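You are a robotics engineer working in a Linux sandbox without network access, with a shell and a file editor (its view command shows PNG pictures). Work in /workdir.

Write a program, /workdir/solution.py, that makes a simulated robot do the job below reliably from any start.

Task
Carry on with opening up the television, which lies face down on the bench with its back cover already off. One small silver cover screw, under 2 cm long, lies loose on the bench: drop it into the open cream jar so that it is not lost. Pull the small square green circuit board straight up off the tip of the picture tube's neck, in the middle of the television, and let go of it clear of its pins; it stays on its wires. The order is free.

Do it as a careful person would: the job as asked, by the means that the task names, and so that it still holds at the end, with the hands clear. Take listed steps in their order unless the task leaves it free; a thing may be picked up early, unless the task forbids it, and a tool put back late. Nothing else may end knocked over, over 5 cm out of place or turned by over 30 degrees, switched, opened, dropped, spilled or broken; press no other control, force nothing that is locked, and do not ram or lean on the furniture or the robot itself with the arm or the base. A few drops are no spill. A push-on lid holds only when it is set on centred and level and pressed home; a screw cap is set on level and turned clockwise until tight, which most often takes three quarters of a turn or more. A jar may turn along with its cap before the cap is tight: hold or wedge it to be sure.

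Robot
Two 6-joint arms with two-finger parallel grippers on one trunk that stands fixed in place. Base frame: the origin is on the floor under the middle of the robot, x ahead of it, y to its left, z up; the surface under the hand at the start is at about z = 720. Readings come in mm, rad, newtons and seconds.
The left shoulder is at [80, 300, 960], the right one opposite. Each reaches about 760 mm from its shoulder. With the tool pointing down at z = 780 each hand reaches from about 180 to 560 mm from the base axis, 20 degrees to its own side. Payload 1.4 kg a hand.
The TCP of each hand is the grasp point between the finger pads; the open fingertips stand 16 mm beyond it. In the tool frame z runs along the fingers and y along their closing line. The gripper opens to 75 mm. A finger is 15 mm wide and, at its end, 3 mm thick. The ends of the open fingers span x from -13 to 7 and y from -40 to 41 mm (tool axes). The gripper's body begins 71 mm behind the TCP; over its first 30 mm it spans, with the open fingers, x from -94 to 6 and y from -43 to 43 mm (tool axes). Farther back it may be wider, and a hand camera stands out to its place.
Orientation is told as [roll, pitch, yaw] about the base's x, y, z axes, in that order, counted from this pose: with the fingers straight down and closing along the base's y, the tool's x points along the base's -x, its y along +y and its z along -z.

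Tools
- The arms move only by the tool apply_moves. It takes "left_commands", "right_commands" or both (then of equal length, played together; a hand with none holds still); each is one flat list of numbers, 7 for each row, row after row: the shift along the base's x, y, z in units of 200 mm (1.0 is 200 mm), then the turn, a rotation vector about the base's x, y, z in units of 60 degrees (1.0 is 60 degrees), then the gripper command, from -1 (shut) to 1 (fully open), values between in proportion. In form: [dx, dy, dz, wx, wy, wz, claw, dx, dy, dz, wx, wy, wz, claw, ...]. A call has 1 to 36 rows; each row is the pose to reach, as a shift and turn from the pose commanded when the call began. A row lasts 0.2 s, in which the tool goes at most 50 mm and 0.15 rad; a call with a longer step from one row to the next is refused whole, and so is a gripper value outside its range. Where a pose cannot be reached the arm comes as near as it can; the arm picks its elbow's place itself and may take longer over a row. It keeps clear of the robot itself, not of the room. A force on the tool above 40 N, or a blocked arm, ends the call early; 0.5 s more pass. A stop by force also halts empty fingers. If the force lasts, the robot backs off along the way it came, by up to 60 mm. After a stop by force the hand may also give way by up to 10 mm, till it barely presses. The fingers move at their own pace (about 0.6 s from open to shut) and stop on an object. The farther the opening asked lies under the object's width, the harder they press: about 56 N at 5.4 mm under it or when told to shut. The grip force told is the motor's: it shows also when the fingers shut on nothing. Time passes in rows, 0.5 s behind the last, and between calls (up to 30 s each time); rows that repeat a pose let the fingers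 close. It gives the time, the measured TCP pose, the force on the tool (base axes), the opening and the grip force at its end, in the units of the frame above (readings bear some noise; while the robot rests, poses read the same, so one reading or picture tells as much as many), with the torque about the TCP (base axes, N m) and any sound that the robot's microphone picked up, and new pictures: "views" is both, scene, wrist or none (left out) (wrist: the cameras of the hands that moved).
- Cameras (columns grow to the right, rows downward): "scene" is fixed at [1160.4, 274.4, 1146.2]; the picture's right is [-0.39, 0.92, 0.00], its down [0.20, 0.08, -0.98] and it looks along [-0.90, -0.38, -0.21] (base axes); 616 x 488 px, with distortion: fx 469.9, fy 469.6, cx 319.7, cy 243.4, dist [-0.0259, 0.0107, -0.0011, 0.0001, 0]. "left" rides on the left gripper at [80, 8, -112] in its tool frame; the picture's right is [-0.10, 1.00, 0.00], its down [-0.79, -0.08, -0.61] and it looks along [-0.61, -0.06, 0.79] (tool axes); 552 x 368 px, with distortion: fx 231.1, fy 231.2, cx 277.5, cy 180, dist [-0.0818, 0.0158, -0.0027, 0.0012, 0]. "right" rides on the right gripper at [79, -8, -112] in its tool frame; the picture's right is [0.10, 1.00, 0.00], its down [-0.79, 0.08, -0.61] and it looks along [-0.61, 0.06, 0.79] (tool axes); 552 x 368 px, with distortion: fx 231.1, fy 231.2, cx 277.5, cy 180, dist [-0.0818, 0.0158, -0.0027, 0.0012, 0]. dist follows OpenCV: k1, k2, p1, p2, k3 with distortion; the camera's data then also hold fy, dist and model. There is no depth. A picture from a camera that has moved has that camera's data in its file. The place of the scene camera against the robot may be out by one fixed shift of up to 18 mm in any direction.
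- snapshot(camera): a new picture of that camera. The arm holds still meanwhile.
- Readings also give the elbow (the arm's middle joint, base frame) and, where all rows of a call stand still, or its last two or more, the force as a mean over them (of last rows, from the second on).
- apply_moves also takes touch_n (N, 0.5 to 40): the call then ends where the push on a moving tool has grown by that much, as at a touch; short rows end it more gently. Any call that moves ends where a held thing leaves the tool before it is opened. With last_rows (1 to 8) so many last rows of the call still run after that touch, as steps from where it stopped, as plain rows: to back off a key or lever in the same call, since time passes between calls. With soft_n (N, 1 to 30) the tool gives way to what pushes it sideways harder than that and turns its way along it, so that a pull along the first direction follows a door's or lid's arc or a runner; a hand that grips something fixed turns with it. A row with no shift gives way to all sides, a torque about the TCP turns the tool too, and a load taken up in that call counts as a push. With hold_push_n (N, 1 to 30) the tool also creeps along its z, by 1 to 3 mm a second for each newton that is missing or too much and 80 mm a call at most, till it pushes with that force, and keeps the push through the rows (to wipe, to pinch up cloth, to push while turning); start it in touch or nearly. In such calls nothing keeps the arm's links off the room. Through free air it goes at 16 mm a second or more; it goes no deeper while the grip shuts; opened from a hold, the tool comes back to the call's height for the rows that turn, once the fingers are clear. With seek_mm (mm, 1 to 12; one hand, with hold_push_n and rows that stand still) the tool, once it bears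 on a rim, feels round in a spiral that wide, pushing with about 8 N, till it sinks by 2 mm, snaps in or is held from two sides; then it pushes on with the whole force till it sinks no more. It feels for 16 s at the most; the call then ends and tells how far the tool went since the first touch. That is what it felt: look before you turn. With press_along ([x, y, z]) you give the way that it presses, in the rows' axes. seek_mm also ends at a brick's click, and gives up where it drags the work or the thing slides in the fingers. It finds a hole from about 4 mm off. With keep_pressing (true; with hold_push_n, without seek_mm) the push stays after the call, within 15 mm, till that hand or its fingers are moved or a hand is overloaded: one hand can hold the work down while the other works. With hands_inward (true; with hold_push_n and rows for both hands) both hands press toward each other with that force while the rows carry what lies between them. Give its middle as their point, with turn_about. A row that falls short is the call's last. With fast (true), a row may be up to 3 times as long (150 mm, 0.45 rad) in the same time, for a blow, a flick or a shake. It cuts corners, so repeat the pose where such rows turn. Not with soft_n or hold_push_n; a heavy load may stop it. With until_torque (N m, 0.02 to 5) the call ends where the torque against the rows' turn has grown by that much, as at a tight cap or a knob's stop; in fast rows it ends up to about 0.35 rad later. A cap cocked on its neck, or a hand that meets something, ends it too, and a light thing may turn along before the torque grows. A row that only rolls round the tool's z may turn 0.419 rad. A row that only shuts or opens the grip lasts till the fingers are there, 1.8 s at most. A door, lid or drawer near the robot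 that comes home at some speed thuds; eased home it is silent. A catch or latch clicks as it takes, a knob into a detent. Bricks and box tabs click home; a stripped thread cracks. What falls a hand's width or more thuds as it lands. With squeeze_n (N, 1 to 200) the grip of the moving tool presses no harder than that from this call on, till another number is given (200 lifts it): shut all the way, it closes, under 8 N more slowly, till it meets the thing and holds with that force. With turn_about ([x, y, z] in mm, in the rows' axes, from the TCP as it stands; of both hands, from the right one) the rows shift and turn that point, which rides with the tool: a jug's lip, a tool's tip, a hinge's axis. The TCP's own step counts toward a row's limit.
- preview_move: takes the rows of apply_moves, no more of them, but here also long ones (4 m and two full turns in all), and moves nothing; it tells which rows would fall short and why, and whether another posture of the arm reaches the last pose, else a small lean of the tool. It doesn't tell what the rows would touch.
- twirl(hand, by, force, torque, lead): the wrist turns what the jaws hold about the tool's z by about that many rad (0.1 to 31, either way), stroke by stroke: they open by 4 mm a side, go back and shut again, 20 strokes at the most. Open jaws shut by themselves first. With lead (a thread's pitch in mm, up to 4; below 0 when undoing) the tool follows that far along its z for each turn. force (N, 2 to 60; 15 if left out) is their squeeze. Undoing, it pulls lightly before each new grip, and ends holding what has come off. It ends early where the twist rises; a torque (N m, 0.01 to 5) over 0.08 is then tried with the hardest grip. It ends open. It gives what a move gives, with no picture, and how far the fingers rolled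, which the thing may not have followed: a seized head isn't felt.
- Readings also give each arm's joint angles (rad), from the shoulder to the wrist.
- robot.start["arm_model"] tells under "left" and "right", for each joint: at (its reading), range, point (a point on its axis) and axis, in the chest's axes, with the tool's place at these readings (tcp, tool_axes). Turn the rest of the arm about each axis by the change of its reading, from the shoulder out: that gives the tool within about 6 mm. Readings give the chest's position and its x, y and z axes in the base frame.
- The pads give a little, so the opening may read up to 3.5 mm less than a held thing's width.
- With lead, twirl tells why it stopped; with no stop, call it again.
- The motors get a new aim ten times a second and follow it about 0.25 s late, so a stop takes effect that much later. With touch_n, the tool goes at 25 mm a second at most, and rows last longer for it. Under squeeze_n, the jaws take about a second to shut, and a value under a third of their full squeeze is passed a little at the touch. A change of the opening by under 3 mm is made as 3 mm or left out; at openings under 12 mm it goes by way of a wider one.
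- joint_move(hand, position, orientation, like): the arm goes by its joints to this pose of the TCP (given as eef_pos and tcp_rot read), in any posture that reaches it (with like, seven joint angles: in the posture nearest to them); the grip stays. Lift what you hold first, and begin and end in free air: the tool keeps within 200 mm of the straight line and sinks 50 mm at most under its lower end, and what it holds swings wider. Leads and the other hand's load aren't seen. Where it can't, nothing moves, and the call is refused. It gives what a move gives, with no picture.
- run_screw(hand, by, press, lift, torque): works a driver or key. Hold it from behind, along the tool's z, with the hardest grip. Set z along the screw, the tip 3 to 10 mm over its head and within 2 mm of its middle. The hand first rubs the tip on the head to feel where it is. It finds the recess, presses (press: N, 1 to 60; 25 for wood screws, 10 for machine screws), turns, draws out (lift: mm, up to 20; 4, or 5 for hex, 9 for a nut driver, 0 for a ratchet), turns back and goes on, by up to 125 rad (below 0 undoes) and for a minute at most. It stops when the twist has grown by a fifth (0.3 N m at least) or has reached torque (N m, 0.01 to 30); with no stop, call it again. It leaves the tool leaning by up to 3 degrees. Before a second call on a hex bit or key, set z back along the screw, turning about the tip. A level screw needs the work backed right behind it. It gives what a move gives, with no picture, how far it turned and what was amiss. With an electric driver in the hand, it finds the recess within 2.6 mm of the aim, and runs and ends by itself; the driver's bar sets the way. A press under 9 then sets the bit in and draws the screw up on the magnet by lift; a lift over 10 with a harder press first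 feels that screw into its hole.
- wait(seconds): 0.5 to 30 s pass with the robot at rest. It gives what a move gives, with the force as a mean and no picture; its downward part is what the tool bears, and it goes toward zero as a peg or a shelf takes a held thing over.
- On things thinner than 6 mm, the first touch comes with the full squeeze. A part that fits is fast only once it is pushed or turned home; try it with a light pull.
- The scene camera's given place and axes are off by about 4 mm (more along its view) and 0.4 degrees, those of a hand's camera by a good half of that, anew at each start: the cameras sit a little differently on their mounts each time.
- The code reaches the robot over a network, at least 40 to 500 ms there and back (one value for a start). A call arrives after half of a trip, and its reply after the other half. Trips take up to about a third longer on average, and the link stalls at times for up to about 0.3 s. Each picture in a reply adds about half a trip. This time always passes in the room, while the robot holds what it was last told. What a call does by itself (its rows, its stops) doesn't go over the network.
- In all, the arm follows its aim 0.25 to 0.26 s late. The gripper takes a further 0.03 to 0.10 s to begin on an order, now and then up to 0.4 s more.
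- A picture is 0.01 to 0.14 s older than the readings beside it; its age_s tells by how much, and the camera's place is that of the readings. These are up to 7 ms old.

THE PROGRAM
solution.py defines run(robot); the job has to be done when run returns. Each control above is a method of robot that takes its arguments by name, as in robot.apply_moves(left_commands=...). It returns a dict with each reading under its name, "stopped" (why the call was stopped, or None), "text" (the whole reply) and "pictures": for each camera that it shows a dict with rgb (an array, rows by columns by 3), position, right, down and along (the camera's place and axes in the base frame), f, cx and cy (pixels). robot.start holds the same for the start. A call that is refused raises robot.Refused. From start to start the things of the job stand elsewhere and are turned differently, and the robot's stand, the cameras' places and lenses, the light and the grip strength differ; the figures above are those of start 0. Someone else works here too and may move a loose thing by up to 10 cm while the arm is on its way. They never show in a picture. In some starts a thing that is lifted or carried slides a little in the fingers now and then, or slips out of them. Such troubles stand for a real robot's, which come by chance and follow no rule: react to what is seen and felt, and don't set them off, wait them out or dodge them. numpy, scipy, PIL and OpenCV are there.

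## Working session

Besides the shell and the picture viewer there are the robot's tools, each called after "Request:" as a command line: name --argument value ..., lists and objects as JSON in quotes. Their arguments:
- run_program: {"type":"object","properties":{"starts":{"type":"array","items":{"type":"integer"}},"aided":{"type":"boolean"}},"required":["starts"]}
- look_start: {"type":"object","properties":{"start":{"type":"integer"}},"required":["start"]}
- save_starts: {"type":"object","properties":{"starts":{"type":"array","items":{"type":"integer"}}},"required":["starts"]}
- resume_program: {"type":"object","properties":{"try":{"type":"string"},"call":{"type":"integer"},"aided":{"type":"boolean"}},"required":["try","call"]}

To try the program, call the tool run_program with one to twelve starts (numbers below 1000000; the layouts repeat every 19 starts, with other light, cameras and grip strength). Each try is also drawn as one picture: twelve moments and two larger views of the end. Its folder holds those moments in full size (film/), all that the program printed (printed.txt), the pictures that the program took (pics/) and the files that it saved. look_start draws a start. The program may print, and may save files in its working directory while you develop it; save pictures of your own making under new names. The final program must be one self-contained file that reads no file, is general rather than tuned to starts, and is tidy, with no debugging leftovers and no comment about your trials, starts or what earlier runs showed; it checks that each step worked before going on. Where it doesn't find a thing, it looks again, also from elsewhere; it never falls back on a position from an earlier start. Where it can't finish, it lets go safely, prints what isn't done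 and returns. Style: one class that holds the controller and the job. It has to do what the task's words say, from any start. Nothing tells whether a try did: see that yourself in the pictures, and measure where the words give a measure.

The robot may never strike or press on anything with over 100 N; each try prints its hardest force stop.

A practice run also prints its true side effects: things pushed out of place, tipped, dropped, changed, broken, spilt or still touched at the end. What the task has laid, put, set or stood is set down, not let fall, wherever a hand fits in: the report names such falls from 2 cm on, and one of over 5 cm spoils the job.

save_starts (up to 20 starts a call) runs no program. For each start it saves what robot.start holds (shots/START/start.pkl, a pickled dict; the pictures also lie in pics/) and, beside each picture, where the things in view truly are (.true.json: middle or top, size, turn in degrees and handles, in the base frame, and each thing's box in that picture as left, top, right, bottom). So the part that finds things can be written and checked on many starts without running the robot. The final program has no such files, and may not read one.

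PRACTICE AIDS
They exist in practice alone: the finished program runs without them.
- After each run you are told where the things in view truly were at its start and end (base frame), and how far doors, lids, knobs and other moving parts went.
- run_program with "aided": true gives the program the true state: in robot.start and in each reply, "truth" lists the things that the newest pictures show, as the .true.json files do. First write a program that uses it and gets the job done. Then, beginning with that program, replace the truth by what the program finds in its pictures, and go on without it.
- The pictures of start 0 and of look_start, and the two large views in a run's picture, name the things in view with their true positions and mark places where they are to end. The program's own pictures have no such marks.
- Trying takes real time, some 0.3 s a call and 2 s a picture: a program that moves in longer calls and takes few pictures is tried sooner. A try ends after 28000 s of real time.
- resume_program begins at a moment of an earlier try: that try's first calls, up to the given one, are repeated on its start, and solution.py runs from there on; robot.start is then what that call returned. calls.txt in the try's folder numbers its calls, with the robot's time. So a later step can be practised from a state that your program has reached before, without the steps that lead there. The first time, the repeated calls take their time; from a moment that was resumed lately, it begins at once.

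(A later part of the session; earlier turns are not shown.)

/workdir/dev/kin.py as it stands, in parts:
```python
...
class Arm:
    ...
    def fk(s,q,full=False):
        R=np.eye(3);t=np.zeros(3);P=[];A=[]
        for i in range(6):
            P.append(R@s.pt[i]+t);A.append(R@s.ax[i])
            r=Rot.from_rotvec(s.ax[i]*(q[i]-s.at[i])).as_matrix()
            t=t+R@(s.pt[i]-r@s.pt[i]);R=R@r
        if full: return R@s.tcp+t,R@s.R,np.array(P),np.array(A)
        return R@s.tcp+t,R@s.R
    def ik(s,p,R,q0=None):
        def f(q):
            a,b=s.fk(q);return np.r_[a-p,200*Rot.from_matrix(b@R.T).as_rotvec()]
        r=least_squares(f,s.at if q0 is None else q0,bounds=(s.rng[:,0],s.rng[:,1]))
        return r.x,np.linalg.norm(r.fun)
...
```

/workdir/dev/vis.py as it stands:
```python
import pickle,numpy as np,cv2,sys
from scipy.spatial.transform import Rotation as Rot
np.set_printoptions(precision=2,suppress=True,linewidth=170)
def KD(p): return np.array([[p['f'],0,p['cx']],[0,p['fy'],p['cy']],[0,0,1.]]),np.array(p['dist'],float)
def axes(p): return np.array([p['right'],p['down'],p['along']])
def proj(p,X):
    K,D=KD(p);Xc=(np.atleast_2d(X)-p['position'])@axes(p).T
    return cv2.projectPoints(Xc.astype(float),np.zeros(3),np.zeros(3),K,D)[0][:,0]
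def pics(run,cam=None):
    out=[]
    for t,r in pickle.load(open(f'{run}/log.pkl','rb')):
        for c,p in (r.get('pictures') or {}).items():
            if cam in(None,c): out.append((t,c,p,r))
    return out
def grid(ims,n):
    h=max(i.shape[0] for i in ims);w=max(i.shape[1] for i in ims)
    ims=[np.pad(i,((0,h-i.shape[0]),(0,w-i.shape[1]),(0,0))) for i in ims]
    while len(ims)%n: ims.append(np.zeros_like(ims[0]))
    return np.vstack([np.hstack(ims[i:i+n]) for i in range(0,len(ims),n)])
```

Request:
run_program --starts '[4,15]' --aided true

```text
start 4: the program ran to its end; ended at 47 s after 33 calls; force stops 0; side effects: none; picture: runs/007_start4/film.png
truly, at the start (base frame, mm): cover screw middle [650.0, 85.0, 728.0], turned -45.0 degrees; screw jar top [507.0, 180.0, 724.0], turned -114.0 degrees; tube neck board middle [577.0, -305.0, 987.0], turned -104.0 degrees; cross-head screwdriver middle [299.0, -213.0, 733.0], turned 69.0 degrees; cream plastic jar middle [507.0, 180.0, 761.0], turned -114.0 degrees; tube television middle [597.0, -310.0, 878.0], turned -104.0 degrees; neck board wires middle [657.0, -335.0, 979.0]; jar lid middle [672.0, 247.0, 727.0], turned -135.0 degrees; glue tube middle [257.0, -546.0, 734.0], turned -70.0 degrees; red battery middle [321.0, -577.0, 725.0], turned 28.0 degrees; insulating tape roll middle [374.0, -635.0, 729.0], turned -135.0 degrees; terminal circuit board middle [87.0, -512.0, 731.0], turned -41.0 degrees
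truly, at the end (base frame, mm): cover screw middle [650.0, 85.0, 728.0], turned -45.0 degrees; screw jar top [507.0, 180.0, 724.0], turned -114.0 degrees; tube neck board middle [577.0, -305.0, 987.0], turned -104.0 degrees; jar lid middle [672.0, 247.0, 727.0], turned -135.0 degrees; blue mains tester middle [770.0, 113.0, 727.0], turned -132.0 degrees; cream plastic jar middle [507.0, 180.0, 761.0], turned -114.0 degrees; cross-head screwdriver middle [299.0, -213.0, 733.0], turned 69.0 degrees; tube television middle [597.0, -310.0, 878.0], turned -104.0 degrees; yellow notebook middle [888.0, 55.0, 725.0], turned -125.0 degrees; yellow notebook cover middle [889.0, 56.0, 728.0], turned to -0.0 degrees (shut 0.0, open 180.0); neck board wires middle [657.0, -335.0, 979.0]; blue notebook middle [948.0, 162.0, 722.0], turned -117.0 degrees; blue notebook cover middle [949.0, 163.0, 725.0], turned to -0.0 degrees (shut 0.0, open 180.0); glue tube middle [257.0, -546.0, 734.0], turned -70.0 degrees; red battery middle [321.0, -577.0, 725.0], turned 28.0 degrees; insulating tape roll middle [374.0, -635.0, 729.0], turned -135.0 degrees
truly, parts that move: yellow notebook cover turns from 0 (shut) to 180 (open) degrees: -0 at the start, -0 to -0 on the way, -0 at the end; blue notebook cover turns from 0 (shut) to 180 (open) degrees: -0 at the start, -0 to -0 on the way, -0 at the end
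go [650. 120. 778.] err [ 1.3  0.4 -0.7] [ 0.19 -0.21  0.11] F [-8.9, 3.2, 1.7] t 7.5
[2, 0, 0] [ 1.3 -0.3 -0.2] z 777.1 F [-7.6, 3.2, 1.0] -0.668 dt 1.2 []
[2, 0, 0] [ 2.1 -0.7 -1.3] z 775.8 F [-7.8, 1.9, -0.2] -0.669 dt 1.1 []
[-2, 0, 0] [-0.5  0.2 -0.6] z 775.2 F [1.5, -1.2, 0.8] -0.668 dt 1.2 []
[-2, 0, 0] [-6.2  1.2 -9.3] z 765.9 F [5.1, -2.1, -1.9] -0.649 dt 1.2 []
[0, 2, 0] [-0.3  1.6 -2.2] z 763.7 F [4.6, -2.7, -1.5] -0.648 dt 1.2 []
[0, 2, 0] [-1.   1.4 -1.6] z 762.1 F [6.2, -3.3, -1.8] -0.644 dt 1.2 []
[0, -2, 0] [-0.1 -0.9 -0.1] z 762.0 F [1.7, -0.3, -1.4] -0.644 dt 1.2 []
[0, -2, 0] [ 0.3 -1.5  1.2] z 763.2 F [-6.3, 2.0, 0.0] -0.648 dt 1.1 []
[0, 0, 2] [0.4 0.  1.4] z 764.6 F [-2.8, 1.6, -0.4] -0.648 dt 1.2 []
[0, 0, 2] [-0.7  0.5 -0.3] z 764.3 F [-8.4, 3.1, -1.2] -0.644 dt 1.2 []
[0, 0, -2] [ 0.  -0.5  0.3] z 764.6 F [2.2, -0.4, -2.1] -0.644 dt 1.1 []
[0, 0, -2] [ 0.   0.  -0.1] z 764.5 F [2.5, 0.7, -0.8] -0.644 dt 1.2 []
[0, 0, -20] [ 6.9 -2.5 -3.2] z 761.3 F [-4.2, 0.9, 1.6] -0.674 dt 1.2 []
[0, 0, -3] [-1.2  0.3 -5.4] z 755.9 F [-3.3, 1.4, 2.5] -0.67 dt 1.2 []
[0, 0, -3] [ 0.2  0.2 -2.5] z 753.4 F [-4.7, 1.9, 0.2] -0.67 dt 1.2 []
[0, 0, -3] [-0.5  0.1 -2.9] z 750.5 F [-2.4, 0.6, 2.3] -0.667 dt 1.1 []
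[0, 0, -3] [-1.9  0.8 -6.5] z 744.0 F [-1.9, 0.6, 1.0] -0.66 dt 1.2 []
[0, 0, -3] [ 2.2 -0.7  0.8] z 744.8 F [-2.5, 1.0, 2.0] -0.668 dt 1.1 []
[0, 0, -3] [ 0.8 -0.2 -1.6] z 743.2 F [0.3, -0.4, 2.5] -0.672 dt 1.2 []
[0, 0, -3] [-1.1  0.  -3. ] z 740.2 F [-2.4, 0.9, 3.0] -0.667 dt 1.2 []
[0, 0, -3] [ 0.   0.  -0.2] z 740.0 F [-2.1, -0.3, 3.6] -0.667 dt 1.1 []
[0, 0, -3] [ 0.   0.  -0.1] z 739.9 F [-5.4, 2.4, 5.2] -0.667 dt 1.2 []
[0, 0, -3] [ 0.1  0.1 -0.1] z 739.8 F [-9.0, 2.9, 6.6] -0.667 dt 1.2 []
[0, 0, -3] [ 0.   0.  -0.2] z 739.6 F [-9.9, 3.9, 7.1] -0.667 dt 1.2 []
[0, 0, 25] [0.  0.  1.8] z 741.4 F [3.9, -1.0, -0.6] -0.667 dt 1.8 []
[0, 0, 0] [ 0.   0.3 -1.9] z 739.5 F [-11.0, 3.7, 6.6] -0.665 dt 3.0 []
[0, 0, 0] [ 0.  -0.4  0.1] z 739.6 F [-10.3, 4.7, 7.4] -0.663 dt 3.0 []
[0, 0, 25] [-0.3 -0.1  1.7] z 741.3 F [3.0, -1.9, -2.0] -0.663 dt 1.7 []
STOP stopped in row 2 (left hand): the force on the tool changed by as much as was asked; the commanded pose now lies on the row's line, as far along as the tool got
[0, 0, -35] [ 0.2  0.5 -0.3] z 741.0 F [4.6, -2.6, 0.0] -0.665 dt 1.3 ["stopped in row 2 (left hand): the force on the tool changed by as much as was asked; the commanded pose now lies on the row's line, as far along as the tool got"]

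start 15: the program ran to its end; ended at 41 s after 33 calls; force stops 0; side effects: none; picture: runs/007_start15/film.png
truly, at the start (base frame, mm): cover screw middle [580.0, 156.0, 728.0], turned -45.0 degrees; screw jar top [481.0, 277.0, 724.0], turned 36.0 degrees; tube neck board middle [507.0, -234.0, 987.0], turned -104.0 degrees; cream plastic jar middle [481.0, 277.0, 761.0], turned 36.0 degrees; cross-head screwdriver middle [229.0, -143.0, 733.0], turned 69.0 degrees; tube television middle [526.0, -239.0, 878.0], turned -104.0 degrees; charger circuit board middle [153.0, -446.0, 730.0], turned -160.0 degrees; jar lid middle [601.0, 318.0, 727.0], turned -135.0 degrees; glue tube middle [186.0, -475.0, 734.0], turned -70.0 degrees; red battery middle [250.0, -507.0, 725.0], turned 28.0 degrees; neck board wires middle [586.0, -264.0, 979.0]; glue tube cap middle [130.0, -496.0, 745.0], turned -70.0 degrees; long circuit board middle [139.0, -498.0, 731.0], turned 168.0 degrees; insulating tape roll middle [303.0, -564.0, 729.0], turned -135.0 degrees; paper tape roll middle [239.0, -574.0, 726.0], turned -115.0 degrees; hot-melt glue stick middle [116.0, -517.0, 725.0], turned 108.0 degrees
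truly, at the end (base frame, mm): cover screw middle [580.0, 156.0, 728.0], turned -45.0 degrees; screw jar top [481.0, 277.0, 724.0], turned 36.0 degrees; tube neck board middle [507.0, -234.0, 987.0], turned -104.0 degrees; cream plastic jar middle [481.0, 277.0, 761.0], turned 36.0 degrees; jar lid middle [601.0, 318.0, 727.0], turned -135.0 degrees; blue mains tester middle [700.0, 183.0, 727.0], turned -132.0 degrees; cross-head screwdriver middle [229.0, -143.0, 733.0], turned 69.0 degrees; tube television middle [526.0, -239.0, 878.0], turned -104.0 degrees; yellow notebook middle [817.0, 126.0, 725.0], turned -125.0 degrees; yellow notebook cover middle [818.0, 127.0, 728.0], turned to -0.0 degrees (shut 0.0, open 180.0); charger circuit board middle [153.0, -446.0, 730.0], turned -160.0 degrees; glue tube middle [186.0, -475.0, 734.0], turned -70.0 degrees; red battery middle [250.0, -507.0, 725.0], turned 28.0 degrees; neck board wires middle [586.0, -264.0, 979.0]; glue tube cap middle [130.0, -496.0, 745.0], turned -70.0 degrees; blue notebook middle [878.0, 233.0, 722.0], turned -117.0 degrees
truly, parts that move: yellow notebook cover turns from 0 (shut) to 180 (open) degrees: -0 at the start, -0 to -0 on the way, -0 at the end
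 go [580. 191. 778.] err [ 2.4 -0.1  0.7] [-0.1  -0.37  0.24] F [0.6, 0.0, 0.9] t 6.2
[2, 0, 0] [-0.6  0.4 -1.9] z 776.8 F [-2.1, 0.7, 0.9] -0.667 dt 1.0 []
[2, 0, 0] [-0.2  0.1 -2.7] z 774.1 F [-4.4, 0.5, 1.3] -0.661 dt 1.0 []
[-2, 0, 0] [-0.1 -0.1  0.1] z 774.2 F [-0.6, 0.4, 2.0] -0.661 dt 1.0 []
[-2, 0, 0] [-0.3 -0.2 -0.2] z 774.0 F [1.5, 0.2, 1.0] -0.663 dt 1.0 []
[0, 2, 0] [-0.9  0.9 -1.1] z 772.9 F [1.7, -0.5, 0.8] -0.662 dt 1.0 []
[0, 2, 0] [-0.6  2.9 -1. ] z 771.9 F [-0.4, -1.0, 0.6] -0.658 dt 1.0 []
[0, -2, 0] [-0.1 -0.5  0. ] z 771.9 F [0.3, -0.7, 0.3] -0.658 dt 1.0 []
[0, -2, 0] [-0.6 -1.5 -0.3] z 771.6 F [-0.3, 0.4, 1.0] -0.658 dt 1.0 []
[0, 0, 2] [ 0.  -0.1  0.2] z 771.8 F [0.7, -0.6, -0.2] -0.658 dt 0.9 []
[0, 0, 2] [0.1 0.  0. ] z 771.8 F [-0.2, 0.8, -0.9] -0.658 dt 1.0 []
[0, 0, -2] [ 0.   0.3 -0.1] z 771.7 F [-0.1, -0.3, 0.8] -0.658 dt 1.0 []
[0, 0, -2] [-0.1 -0.4  0. ] z 771.7 F [0.8, 0.5, 0.7] -0.658 dt 1.0 []
[0, 0, -20] [  3.7  -0.2 -12.8] z 758.9 F [0.6, -0.2, 2.0] -0.671 dt 1.0 []
[0, 0, -3] [-1.5 -0.2 -5. ] z 753.9 F [-0.1, 0.5, 2.3] -0.666 dt 1.0 []
[0, 0, -3] [ 0.1  0.  -2.6] z 751.3 F [-1.3, 0.8, 2.1] -0.665 dt 1.0 []
[0, 0, -3] [ 0.3 -0.2 -3.1] z 748.2 F [-1.0, -0.1, 2.1] -0.667 dt 1.0 []
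[0, 0, -3] [-0.5  0.1 -3.9] z 744.3 F [-0.5, 0.8, 1.9] -0.665 dt 1.0 []
[0, 0, -3] [ 0.5  0.  -1.9] z 742.4 F [0.1, -0.8, 1.8] -0.667 dt 1.0 []
[0, 0, -3] [ 0.3  0.  -2.5] z 739.9 F [-2.6, 0.5, 3.3] -0.669 dt 1.0 []
[0, 0, -3] [ 0.   0.3 -3. ] z 736.9 F [0.4, 0.4, 1.7] -0.669 dt 1.0 []
[0, 0, -3] [-0.5 -0.4 -3.1] z 733.8 F [-0.9, 0.4, 1.9] -0.667 dt 1.0 []
[0, 0, -3] [-1.   0.3 -4.7] z 729.1 F [-2.3, 1.4, 2.0] -0.663 dt 1.0 []
[0, 0, -3] [-0.2 -0.1 -1.7] z 727.4 F [-1.4, 0.9, 3.2] -0.662 dt 1.0 []
[0, 0, -3] [ 0.  -0.2 -0.1] z 727.3 F [-2.5, 0.3, 4.7] -0.662 dt 1.0 []
[0, 0, 25] [-2.1  0.3  7.7] z 735.0 F [3.7, -0.8, -3.4] -0.654 dt 1.5 []
[0, 0, 0] [ 1.8 -0.3 -7.9] z 727.1 F [-4.0, 2.1, 5.6] -0.663 dt 2.9 []
[0, 0, 0] [ 0.   0.  -0.1] z 727.0 F [-6.9, 1.4, 7.2] -0.663 dt 2.7 []
[0, 0, 25] [-2.9  1.6  4.3] z 731.3 F [3.0, 0.3, -1.0] -0.649 dt 1.8 []
STOP stopped in row 6 (left hand): the force on the tool changed by as much as was asked; the commanded pose now lies on the row's line, as far along as the tool got
[0, 0, -35] [ 1.5 -0.8  0.4] z 731.7 F [0.0, -1.2, -0.2] -0.655 dt 1.7 ["stopped in row 6 (left hand): the force on the tool changed by as much as was asked; the commanded pose now lies on the row's line, as far along as the tool got"]
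```

```bash
cd /workdir/dev; cat > t1.py <<'E'
from vis import *
from kin import *
for s in (4,15):
    log=pickle.load(open(f'../runs/007_start{s}/log.pkl','rb'))
    arm=Arm(log[0][1]['arm_model']['left'])
    D=[[2,0,0],[2,0,0],[-2,0,0],[-2,0,0],[0,2,0],[0,2,0],[0,-2,0],[0,-2,0],[0,0,2],[0,0,2],[0,0,-2],[0,0,-2],[0,0,-20]]+[[0,0,-3]]*11+[[0,0,25]]
    r=log[4][1];q0=np.array(r['left_joint angles'])[arm.idx];p,R=arm.fk(q0)
    print('fk-read',p-r['left_eef_pos'],q0);qc=q0
    for d,(t,r) in zip(D,log[5:]):
        p=p+d;qn=arm.ik(p,R,qc)[0];q=np.array(r['left_joint angles'])[arm.idx]
        print(d,'dcmd',np.round((qn-qc)*1e3).astype(int),'lag',np.round((qn-q)*1e3).astype(int));qc=qn
    print([arm.fk(np.array(r['left_joint angles'])[arm.idx])[0]-r['left_eef_pos'] for t,r in log[:5]])
E
python3 t1.py
```

```text
fk-read [-0.76 -0.2  -1.22] [0.34 1.2  0.87 0.45 1.79 0.29]
[2, 0, 0] dcmd [ -1  12 -24  12  -1  -1] lag [ -1   7 -13  11  -1  -1]
[2, 0, 0] dcmd [ -1  12 -25  12  -1  -1] lag [  0   5 -14  14  -1  -2]
[-2, 0, 0] dcmd [  1 -12  25 -12   1   1] lag [ 1 -7  8  4 -1 -1]
[-2, 0, 0] dcmd [  1 -12  24 -12   1   1] lag [  0 -19   4   0   0   0]
[0, 2, 0] dcmd [-3 -4  9 -5 -2 -3] lag [ -1 -23   4   1  -2  -3]
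[0, 2, 0] dcmd [-3 -4  8 -5 -2 -3] lag [ -4 -27   7  -1  -4  -6]
[0, -2, 0] dcmd [ 3  4 -8  5  2  3] lag [ -1 -23  -1   4  -2  -3]
[0, -2, 0] dcmd [ 3  4 -9  5  2  3] lag [  0 -19  -7   9   0   0]
[0, 0, 2] dcmd [ 0 -3 -2  5  0  0] lag [  0 -22  -5   9   0   0]
[0, 0, 2] dcmd [ 0 -3 -2  5  0  0] lag [  0 -25  -7  10   0   0]
[0, 0, -2] dcmd [ 0  3  2 -5  0  0] lag [  0 -22  -5   5   0  -2]
[0, 0, -2] dcmd [ 0  3  2 -5  0  0] lag [  0 -19  -3   0   0  -2]
[0, 0, -20] dcmd [  0  35  12 -47   0   0] lag [ 0  4  9 -1  0 -2]
[0, 0, -3] dcmd [ 0  6  1 -7  0  0] lag [ 0  0  8 -3  0 -2]
[0, 0, -3] dcmd [ 0  6  1 -6  0  0] lag [ 0  1  9 -2  0 -2]
[0, 0, -3] dcmd [ 0  6  0 -6  0  0] lag [ 0  2  9 -6  0 -2]
[0, 0, -3] dcmd [ 0  6  0 -6  0  0] lag [  0  -3  10 -10   0  -2]
[0, 0, -3] dcmd [ 0  6  0 -6  0  0] lag [ 0  2 10 -7  0 -2]
[0, 0, -3] dcmd [ 0  6  0 -6  0  0] lag [ 0  4  7 -4  0 -2]
[0, 0, -3] dcmd [ 0  6  0 -6  0  0] lag [  0   6   7 -10   0  -2]
[0, 0, -3] dcmd [ 0  6 -1 -6  0  0] lag [  0  12   6 -15   0  -2]
[0, 0, -3] dcmd [ 0  7 -1 -6  0  0] lag [  0  17   8 -21   0  -2]
[0, 0, -3] dcmd [ 0  7 -1 -6  0  0] lag [  0  23   6 -27   0  -2]
[0, 0, -3] dcmd [ 0  7 -1 -5  0  0] lag [  0  28   7 -34   0  -2]
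[0, 0, 25] dcmd [  0 -53   4  49   0   0] lag [  0 -21  13  11   0  -2]
[array([-0.27, -0.04, -0.2 ]), array([-0.54,  0.16, -0.2 ]), array([0.31, 0.17, 0.48]), array([-0.15, -0.53, -0.27]), array([-0.76, -0.2 , -1.22])]
fk-read [-0.21 -0.27  0.12] [ 0.2   0.82  1.61  0.05  1.52 -0.06]
[2, 0, 0] dcmd [ -1   6 -12   6  -1  -1] lag [  1   0 -10   6  -1   0]
[2, 0, 0] dcmd [ -1   6 -12   6  -1  -1] lag [  0   1 -20  10  -1  -1]
[-2, 0, 0] dcmd [ 1 -6 12 -6  1  1] lag [ 1 -5 -8  6 -1 -1]
[-2, 0, 0] dcmd [ 1 -6 12 -6  1  1] lag [  2 -11   0   2   0   0]
[0, 2, 0] dcmd [-4 -1  2 -1 -3 -3] lag [ -2 -12  -1   4  -3  -2]
[0, 2, 0] dcmd [-4 -1  2 -1 -3 -3] lag [ -1 -13  -2   3  -4  -4]
[0, -2, 0] dcmd [ 4  1 -2  1  3  3] lag [  3 -12  -6   6  -2  -2]
[0, -2, 0] dcmd [ 4  1 -2  1  3  3] lag [  3 -11  -8   7   0   1]
[0, 0, 2] dcmd [ 0 -4 -1  6  0  0] lag [  3 -13  -9  13   0   1]
[0, 0, 2] dcmd [ 0 -4 -1  6  0  0] lag [  3 -20 -10  18   0   1]
[0, 0, -2] dcmd [ 0  4  1 -6  0  0] lag [  3 -15  -9  13   0   1]
[0, 0, -2] dcmd [ 0  4  1 -6  0  0] lag [  2 -11  -8   7   0   1]
[0, 0, -20] dcmd [  0  46   8 -54   0   0] lag [3 0 0 0 0 1]
[0, 0, -3] dcmd [ 0  7  1 -8  0  0] lag [ 3 -2 -2  1  0  1]
[0, 0, -3] dcmd [ 0  7  0 -8  0  0] lag [ 3 -2 -1  1  0  1]
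[0, 0, -3] dcmd [ 0  7  0 -8  0  0] lag [ 2 -2 -1  0  0  1]
[0, 0, -3] dcmd [ 0  7  0 -8  0  0] lag [ 2 -3 -1 -1  0  1]
[0, 0, -3] dcmd [ 0  7  0 -8  0  0] lag [ 2 -3 -1  0  0  1]
[0, 0, -3] dcmd [ 0  8  0 -7  0  0] lag [ 3  0 -1  1  0  1]
[0, 0, -3] dcmd [ 0  8  0 -7  0  0] lag [ 3 -2 -1  1  0  1]
[0, 0, -3] dcmd [ 0  8  0 -7  0  0] lag [ 2 -1 -4  1  0  1]
[0, 0, -3] dcmd [ 0  8 -1 -7  0  0] lag [ 2 -3 -2 -2  0  1]
[0, 0, -3] dcmd [ 0  8 -1 -7  0  0] lag [ 2  1 -3 -5  0  1]
[0, 0, -3] dcmd [ 0  8 -1 -7  0  0] lag [  2   7  -3 -12   0   1]
[0, 0, 25] dcmd [  0 -64   2  61   0   0] lag [  2 -34  -5  21   0   1]
[array([-0.09,  0.3 ,  0.41]), array([ 0.24, -0.  ,  0.37]), array([-0.33,  0.3 , -0.74]), array([0.21, 0.47, 0.31]), array([-0.21, -0.27,  0.12])]
```

```bash
cd /workdir; ls; ls dev runs; cat dev/base.py dev/kin.py dev/vis.py
```

```text
dev
pics
runs
shots
solution.py
start0
dev:
__pycache__
a.png
b.png
base.py
bfit.py
crop.py
est.py
fing.py
fing2.py
jfit.py
kin.py
m0.png
m1.png
m2.png
mont.py
obs.pkl
sfit.py
summ.py
t1.py
vis.py

runs:
002_start1
003_start0
004_start1
004_start12
004_start14
004_start15
004_start17
004_start2
004_start4
004_start5
004_start7
004_start9
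005_start0
006_start0
007_start15
007_start4
import numpy as np,pickle,os,sys
from scipy.spatial.transform import Rotation as Rot
R0=np.diag([-1.,1,-1])
np.set_printoptions(precision=2,suppress=True,linewidth=170)
def ori(az,pitch,roll=0):
    return Rot.from_euler('z',az,degrees=True).as_matrix()@Rot.from_euler('y',-pitch,degrees=True).as_matrix()@R0@Rot.from_euler('z',roll,degrees=True).as_matrix()
class B:
    def __init__(s,robot):
        s.r=robot;s.s=robot.start;s.claw={'left':1,'right':1};s.log=[];s.truth={}
        s.take(robot.start,'start')
    def take(s,rep,tag=''):
        s.s={**s.s,**rep};s.log.append((tag,rep))
        for t in rep.get('truth',[]) or []:
            if isinstance(t,dict): s.truth[t['name']]=t
        return rep
    def pose(s,h):
        return np.array(s.s[h+'_eef_pos']),Rot.from_euler('xyz',s.s[h+'_tcp_rot']).as_matrix()@R0
    def rel(s,h,d,w=(0,0,0),claw=None,step=30,hold=1,tag='',**kw):
        d=np.array(d,float);w=np.array(w,float)
        if claw is not None: s.claw[h]=claw
        n=int(max(1,np.ceil(np.linalg.norm(d)/step),np.ceil(np.linalg.norm(w)/0.12)))
        rows=[]
        for i in list(range(1,n+1))+[n]*hold: rows+=list(d*i/n/200)+list(w*i/n/np.radians(60))+[s.claw[h]]
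        kw.setdefault('views','none')
        rep=s.take(s.r.apply_moves(**{h+'_commands':[float(x) for x in rows]},**kw),tag)
        if rep['stopped']: print('STOP',rep['stopped'])
        return rep
    def go(s,h,p,R,it=1,**kw):
        for k in range(it):
            p0,Q=s.pose(h)
            rep=s.rel(h,np.array(p)-p0,Rot.from_matrix(R@Q.T).as_rotvec(),**kw)
            p1,Q=s.pose(h)
            print(h,'go',np.array(p),'err',p1-p,np.degrees(Rot.from_matrix(Q@R.T).as_rotvec()),'F',rep[h+'_ft_force'],'t',rep['t'])
        return rep
    def snap(s,c,tag=''):
        rep=s.r.snapshot(camera=c);s.take(rep,tag);s.log[-1]=(tag,dict(s.s,pictures=rep['pictures']));return rep
    def save(s,n='log.pkl'):
        pickle.dump([(t,{k:v for k,v in r.items() if k not in('left','right','scene')}) for t,r in s.log],open(n,'wb'))
import numpy as np,pickle
from scipy.spatial.transform import Rotation as Rot
from scipy.optimize import least_squares
R0=np.diag([-1.,1,-1])
class Arm:
    def __init__(s,m,chest=np.array([0,0,960.])):
        s.idx=[0,1,3,4,5,6]
        s.at=np.array(m['at'])[s.idx];s.rng=np.array(m['range'])[s.idx]
        s.pt=np.array(m['point'])[s.idx]+chest;s.ax=np.array(m['axis'])[s.idx]
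        s.ax/=np.linalg.norm(s.ax,axis=1)[:,None]
        s.tcp=np.array(m['tcp'])+chest;s.R=np.array(m['tool_axes']).T
    def fk(s,q,full=False):
        R=np.eye(3);t=np.zeros(3);P=[];A=[]
        for i in range(6):
            P.append(R@s.pt[i]+t);A.append(R@s.ax[i])
            r=Rot.from_rotvec(s.ax[i]*(q[i]-s.at[i])).as_matrix()
            t=t+R@(s.pt[i]-r@s.pt[i]);R=R@r
        if full: return R@s.tcp+t,R@s.R,np.array(P),np.array(A)
        return R@s.tcp+t,R@s.R
    def ik(s,p,R,q0=None):
        def f(q):
            a,b=s.fk(q);return np.r_[a-p,200*Rot.from_matrix(b@R.T).as_rotvec()]
        r=least_squares(f,s.at if q0 is None else q0,bounds=(s.rng[:,0],s.rng[:,1]))
        return r.x,np.linalg.norm(r.fun)
def ori(az,pitch,roll=0):
    return Rot.from_euler('z',az,degrees=True).as_matrix()@Rot.from_euler('y',-pitch,degrees=True).as_matrix()@R0@Rot.from_euler('z',roll,degrees=True).as_matrix()
if __name__=='__main__':
    np.set_printoptions(precision=2,suppress=True,linewidth=150)
    d=pickle.load(open('shots/0/start.pkl','rb'))
    L=Arm(d['arm_model']['left']);Rr=Arm(d['arm_model']['right'])
    for p in [(577,-305,990),(577,-305,1030),(577,-234,1030),(471,-270,990),(507,-376,990),(640,-220,900)]:
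        print(p,[(pi,round(Rr.ik(np.array(p),ori(-14,pi))[1]),round(Rr.ik(np.array(p),ori(-14,pi))[0][2],2)) for pi in (0,15,25,35,45,60)])
    for p in [(650,85,733),(615,49,733),(580,14,733),(544,120,733)]:
      for az in (-80,-60,-40,-20,0,20,40):
        print(p,az,[(pi,round(L.ik(np.array(p),ori(az,pi))[1]),float(round(L.ik(np.array(p),ori(az,pi))[0][2],2))) for pi in (20,30,35,40,45,50)])
import pickle,numpy as np,cv2,sys
from scipy.spatial.transform import Rotation as Rot
np.set_printoptions(precision=2,suppress=True,linewidth=170)
def KD(p): return np.array([[p['f'],0,p['cx']],[0,p['fy'],p['cy']],[0,0,1.]]),np.array(p['dist'],float)
def axes(p): return np.array([p['right'],p['down'],p['along']])
def proj(p,X):
    K,D=KD(p);Xc=(np.atleast_2d(X)-p['position'])@axes(p).T
    return cv2.projectPoints(Xc.astype(float),np.zeros(3),np.zeros(3),K,D)[0][:,0]
def pics(run,cam=None):
    out=[]
    for t,r in pickle.load(open(f'{run}/log.pkl','rb')):
        for c,p in (r.get('pictures') or {}).items():
            if cam in(None,c): out.append((t,c,p,r))
    return out
def grid(ims,n):
    h=max(i.shape[0] for i in ims);w=max(i.shape[1] for i in ims)
    ims=[np.pad(i,((0,h-i.shape[0]),(0,w-i.shape[1]),(0,0))) for i in ims]
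    while len(ims)%n: ims.append(np.zeros_like(ims[0]))
    return np.vstack([np.hstack(ims[i:i+n]) for i in range(0,len(ims),n)])
```

```bash
cd /workdir; cat dev/bfit.py dev/jfit.py
```

```text
from vis import *
from scipy.optimize import least_squares
from scipy.ndimage import map_coordinates
R0=np.diag([-1.,1,-1])
def quads(p):
    rgb=cv2.GaussianBlur(p['rgb'].astype(np.float32),(0,0),1.0)
    r,g,b=rgb.transpose(2,0,1)
    m=((np.minimum(g-r,1.5*(g-b))>0.10*g+3)&(g>35)).astype(np.uint8)
    m=cv2.morphologyEx(m,cv2.MORPH_OPEN,np.ones((3,3),np.uint8))
    m=cv2.morphologyEx(m,cv2.MORPH_CLOSE,np.ones((5,5),np.uint8))
    out=[]
    for c in cv2.findContours(m,cv2.RETR_EXTERNAL,cv2.CHAIN_APPROX_SIMPLE)[0]:
        h=cv2.convexHull(c)
        if cv2.contourArea(h)>150 and len(h)>=4: out.append(h[:,0].astype(float))
    return out
def rays(p,uv):
    K,D=KD(p);x=cv2.undistortPoints(np.array(uv,float).reshape(-1,1,2),K,D)[:,0]
    return np.c_[x,np.ones(len(x))]@axes(p)
def guess(p,h,size=62):
    d=rays(p,h)
    if (d[:,2]>-0.1).any(): return None
    xy=d[:,:2]/-d[:,2:]*100
    (cx,cy),(w,l),a=cv2.minAreaRect(xy.astype(np.float32))
    k=size/np.sqrt(w*l)
    return p['position']+k*np.array([cx,cy,-100]),(a+45)%90-45,max(w,l)/min(w,l)
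def refine(p,c,Rb,dims,free=False):
    rgb=cv2.GaussianBlur(p['rgb'].astype(np.float32),(0,0),0.7)
    sig=rgb[...,1]-rgb[...,0]+0.12*np.minimum(rgb[...,1],130)
    t=np.linspace(-.9,.9,19);one=np.ones_like(t)
    U=np.concatenate([np.c_[one,t],np.c_[-one,t],np.c_[t,one],np.c_[t,-one]])
    T=np.repeat([[0,1.],[0,1],[1,0],[1,0]],len(t),0)
    def pts(x,U):
        d=np.array([dims[0]+(x[6] if free else 0),dims[1]])
        return proj(p,c+x[:3]+np.c_[U*d/2,np.zeros(len(U))]@(Rot.from_rotvec(x[3:6]/57.3).as_matrix()@Rb).T)
    x=np.zeros(7)
    for w in (8,5,3,2):
        q=pts(x,U);tn=pts(x,U+.02*T)-q;tn/=np.linalg.norm(tn,axis=1)[:,None]
        n=np.c_[tn[:,1],-tn[:,0]];n*=np.sign(((q-q.mean(0))*n).sum(1))[:,None]
        s=np.arange(-w-1,w+1.01,.25)
        S=q[:,None,None]+n[:,None,None]*s[None,:,None,None]+tn[:,None,None]*np.arange(-2,2.1)[None,None,:,None]
        prof=map_coordinates(sig,[S[...,1],S[...,0]],order=1,mode='nearest').mean(2)
        gr=prof[:,:-8]-prof[:,8:];k=gr.argmax(1);st=gr.max(1)
        e=q+n*s[4:-4][k][:,None]
        ok=(st>4)&(e[:,0]>2)&(e[:,1]>2)
        r=least_squares(lambda x:np.r_[((pts(x,U)-e)*n).sum(1)[ok],x[3:5]/8,x[6]/20],x,loss='soft_l1',f_scale=.4);x=r.x
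    res=np.abs(r.fun[:-3])
    return c+x[:3],Rot.from_rotvec(x[3:6]/57.3).as_matrix()@Rb,(res<1).sum()/len(U),x[6],pts(x,np.array([[1,1],[1,-1],[-1,-1],[-1,1.]]))
def board(p,near,dims=(60,64),free=False):
    best=None
    for h in quads(p):
        g=guess(p,h)
        if g is None or np.linalg.norm(g[0]-near)>70: continue
        r=refine(p,g[0],Rot.from_euler('z',g[1],degrees=True).as_matrix(),dims,free)
        if best is None or r[2]>best[2]: best=r
    return best
if __name__=='__main__':
  for s in [1,2,4,5,7,9,12,14,15,17]:
    for t,c,p,r in pics(f'../runs/004_start{s}','right')[1:]:
        bd=np.array([x for x in r['truth'] if x['name']=='tube neck board'][0]['centre'])+[0,0,7]
        b=board(p,bd,free=True)
        if b is None: print(s,'none');continue
        E=Rot.from_euler('z',-14,degrees=True).as_matrix()@b[1].T
        tcp=np.array(r['right_eef_pos'])
        print(s,'seen-true',b[0]-bd,'rot err',np.degrees(Rot.from_matrix(E).as_rotvec()),'tcp err',bd+E@(tcp-b[0])-tcp,'q %.2f dl %.1f'%(b[2],b[3]))
from vis import *
from bfit import rays
from scipy.optimize import least_squares
from scipy.ndimage import map_coordinates
def ortho(p,z,box,step):
    xs=np.arange(box[0],box[1],step);ys=np.arange(box[2],box[3],step)
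    X,Y=np.meshgrid(xs,ys,indexing='ij');P=np.stack([X,Y,np.full_like(X,z)],-1).reshape(-1,3)
    c=(P-p['position'])@axes(p).T;ok=c[:,2]>.55*np.linalg.norm(c,axis=1)
    n=c[:,:2]/np.maximum(c[:,2:],1e-3);r2=(n**2).sum(1,keepdims=True);k1,k2,p1,p2,_=p['dist']
    x,y=n[:,:1],n[:,1:]
    d=n*(1+k1*r2+k2*r2**2)+np.c_[2*p1*x*y+p2*(r2+2*x*x),p1*(r2+2*y*y)+2*p2*x*y]
    uv=(d*[p['f'],p['fy']]+[p['cx'],p['cy']]).astype(np.float32);uv[~ok]=-100
    return uv.reshape(*X.shape,2),xs,ys
def jar_guess(p,box=(200,800,-100,550)):
    step=2.
    uv,xs,ys=ortho(p,803,box,step)
    L=np.log(cv2.GaussianBlur(p['rgb'].astype(np.float32).mean(2),(0,0),.7)+15)
    O=cv2.remap(L,uv,None,cv2.INTER_LINEAR,borderValue=np.nan);pad=25
    ok=np.isfinite(O);O=np.nan_to_num(O,nan=4)
    hi=cv2.dilate(O,np.ones((3,3)));lo=cv2.GaussianBlur(O,(0,0),1)
    hi[~ok]=0;lo[~ok]=9
    hi=np.pad(hi,pad);lo=np.pad(lo,pad,constant_values=9);H,W=O.shape
    at=lambda A,r,a:A[pad+round(r*np.cos(a)/step):,pad+round(r*np.sin(a)/step):][:H,:W]
    best=np.full(O.shape,-9.)
    for k in (.86,.93,1,1.07,1.14):
        s=np.mean([np.clip(at(hi,30*k,a)-at(lo,22*k,a)-.1,-.3,.4) for a in np.arange(24)*np.pi/12],0)
        best=np.maximum(best,s)
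    out=[]
    for _ in range(3):
        i,j=np.unravel_index(best.argmax(),best.shape);out.append((np.array([xs[i],ys[j],803]),best[i,j]))
        best[max(i-15,0):i+15,max(j-15,0):j+15]=-9
    return out
def rim(p,c,R=28.):
    L=np.log(cv2.GaussianBlur(p['rgb'].astype(np.float32).mean(2),(0,0),.7)+15)
    a=np.arange(48)*np.pi/24;U=np.c_[np.cos(a),np.sin(a),0*a];x=np.zeros(5)
    ring=lambda x,r:proj(p,c+x[:3]+Rot.from_rotvec([x[3]/57.3,x[4]/57.3,0]).apply(U*r))
    for w in (7,4,2.5):
        q=ring(x,R);t=np.roll(q,-1,0)-np.roll(q,1,0);t/=np.linalg.norm(t,axis=1)[:,None]
        n=np.c_[t[:,1],-t[:,0]];n*=np.sign(((q-q.mean(0))*n).sum())
        w=max(2,w*np.ptp(q[:,0])/(2*R));s=np.arange(-w-1,w+1.01,.25)
        S=q[:,None]+n[:,None]*s[None,:,None]
        pr=map_coordinates(L,[S[...,1],S[...,0]],order=1,mode='nearest');gr=pr[:,8:]-pr[:,:-8]
        e=q+n*s[4:-4][gr.argmax(1)][:,None];ok=(gr.max(1)>.08)&(e.min(1)>2)
        r=least_squares(lambda x:np.r_[((ring(x,R)-e)*n).sum(1)*ok,x[3:]/8,x[:3]/50],x,loss='soft_l1',f_scale=.3);x=r.x
    return c+x[:3],x[3:],((abs(r.fun[:48])<.8)&ok).mean(),e[ok]
if __name__=='__main__':
  import time
  for s in [1,2,4,5,7,9,12,14,15,17]:
    L=pics(f'../runs/004_start{s}','left');Sn=pics(f'../runs/004_start{s}','scene')
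    for t,c,p,r in [L[0],L[1],L[-3],L[-2],Sn[0]]:
        jar=np.array([x for x in L[0][3]['truth'] if x['name']=='cream plastic jar'][0]['centre'])+[0,0,42]
        G=jar_guess(p);f=[rim(p,g[0]) for g in G]
        print(s,t,c,G[0][0]-jar,'%.2f %.2f'%(G[0][1],G[1][1]),f[0][0]-jar,f[0][1],'q %.2f %.2f %.2f'%tuple(k[2] for k in f))
```

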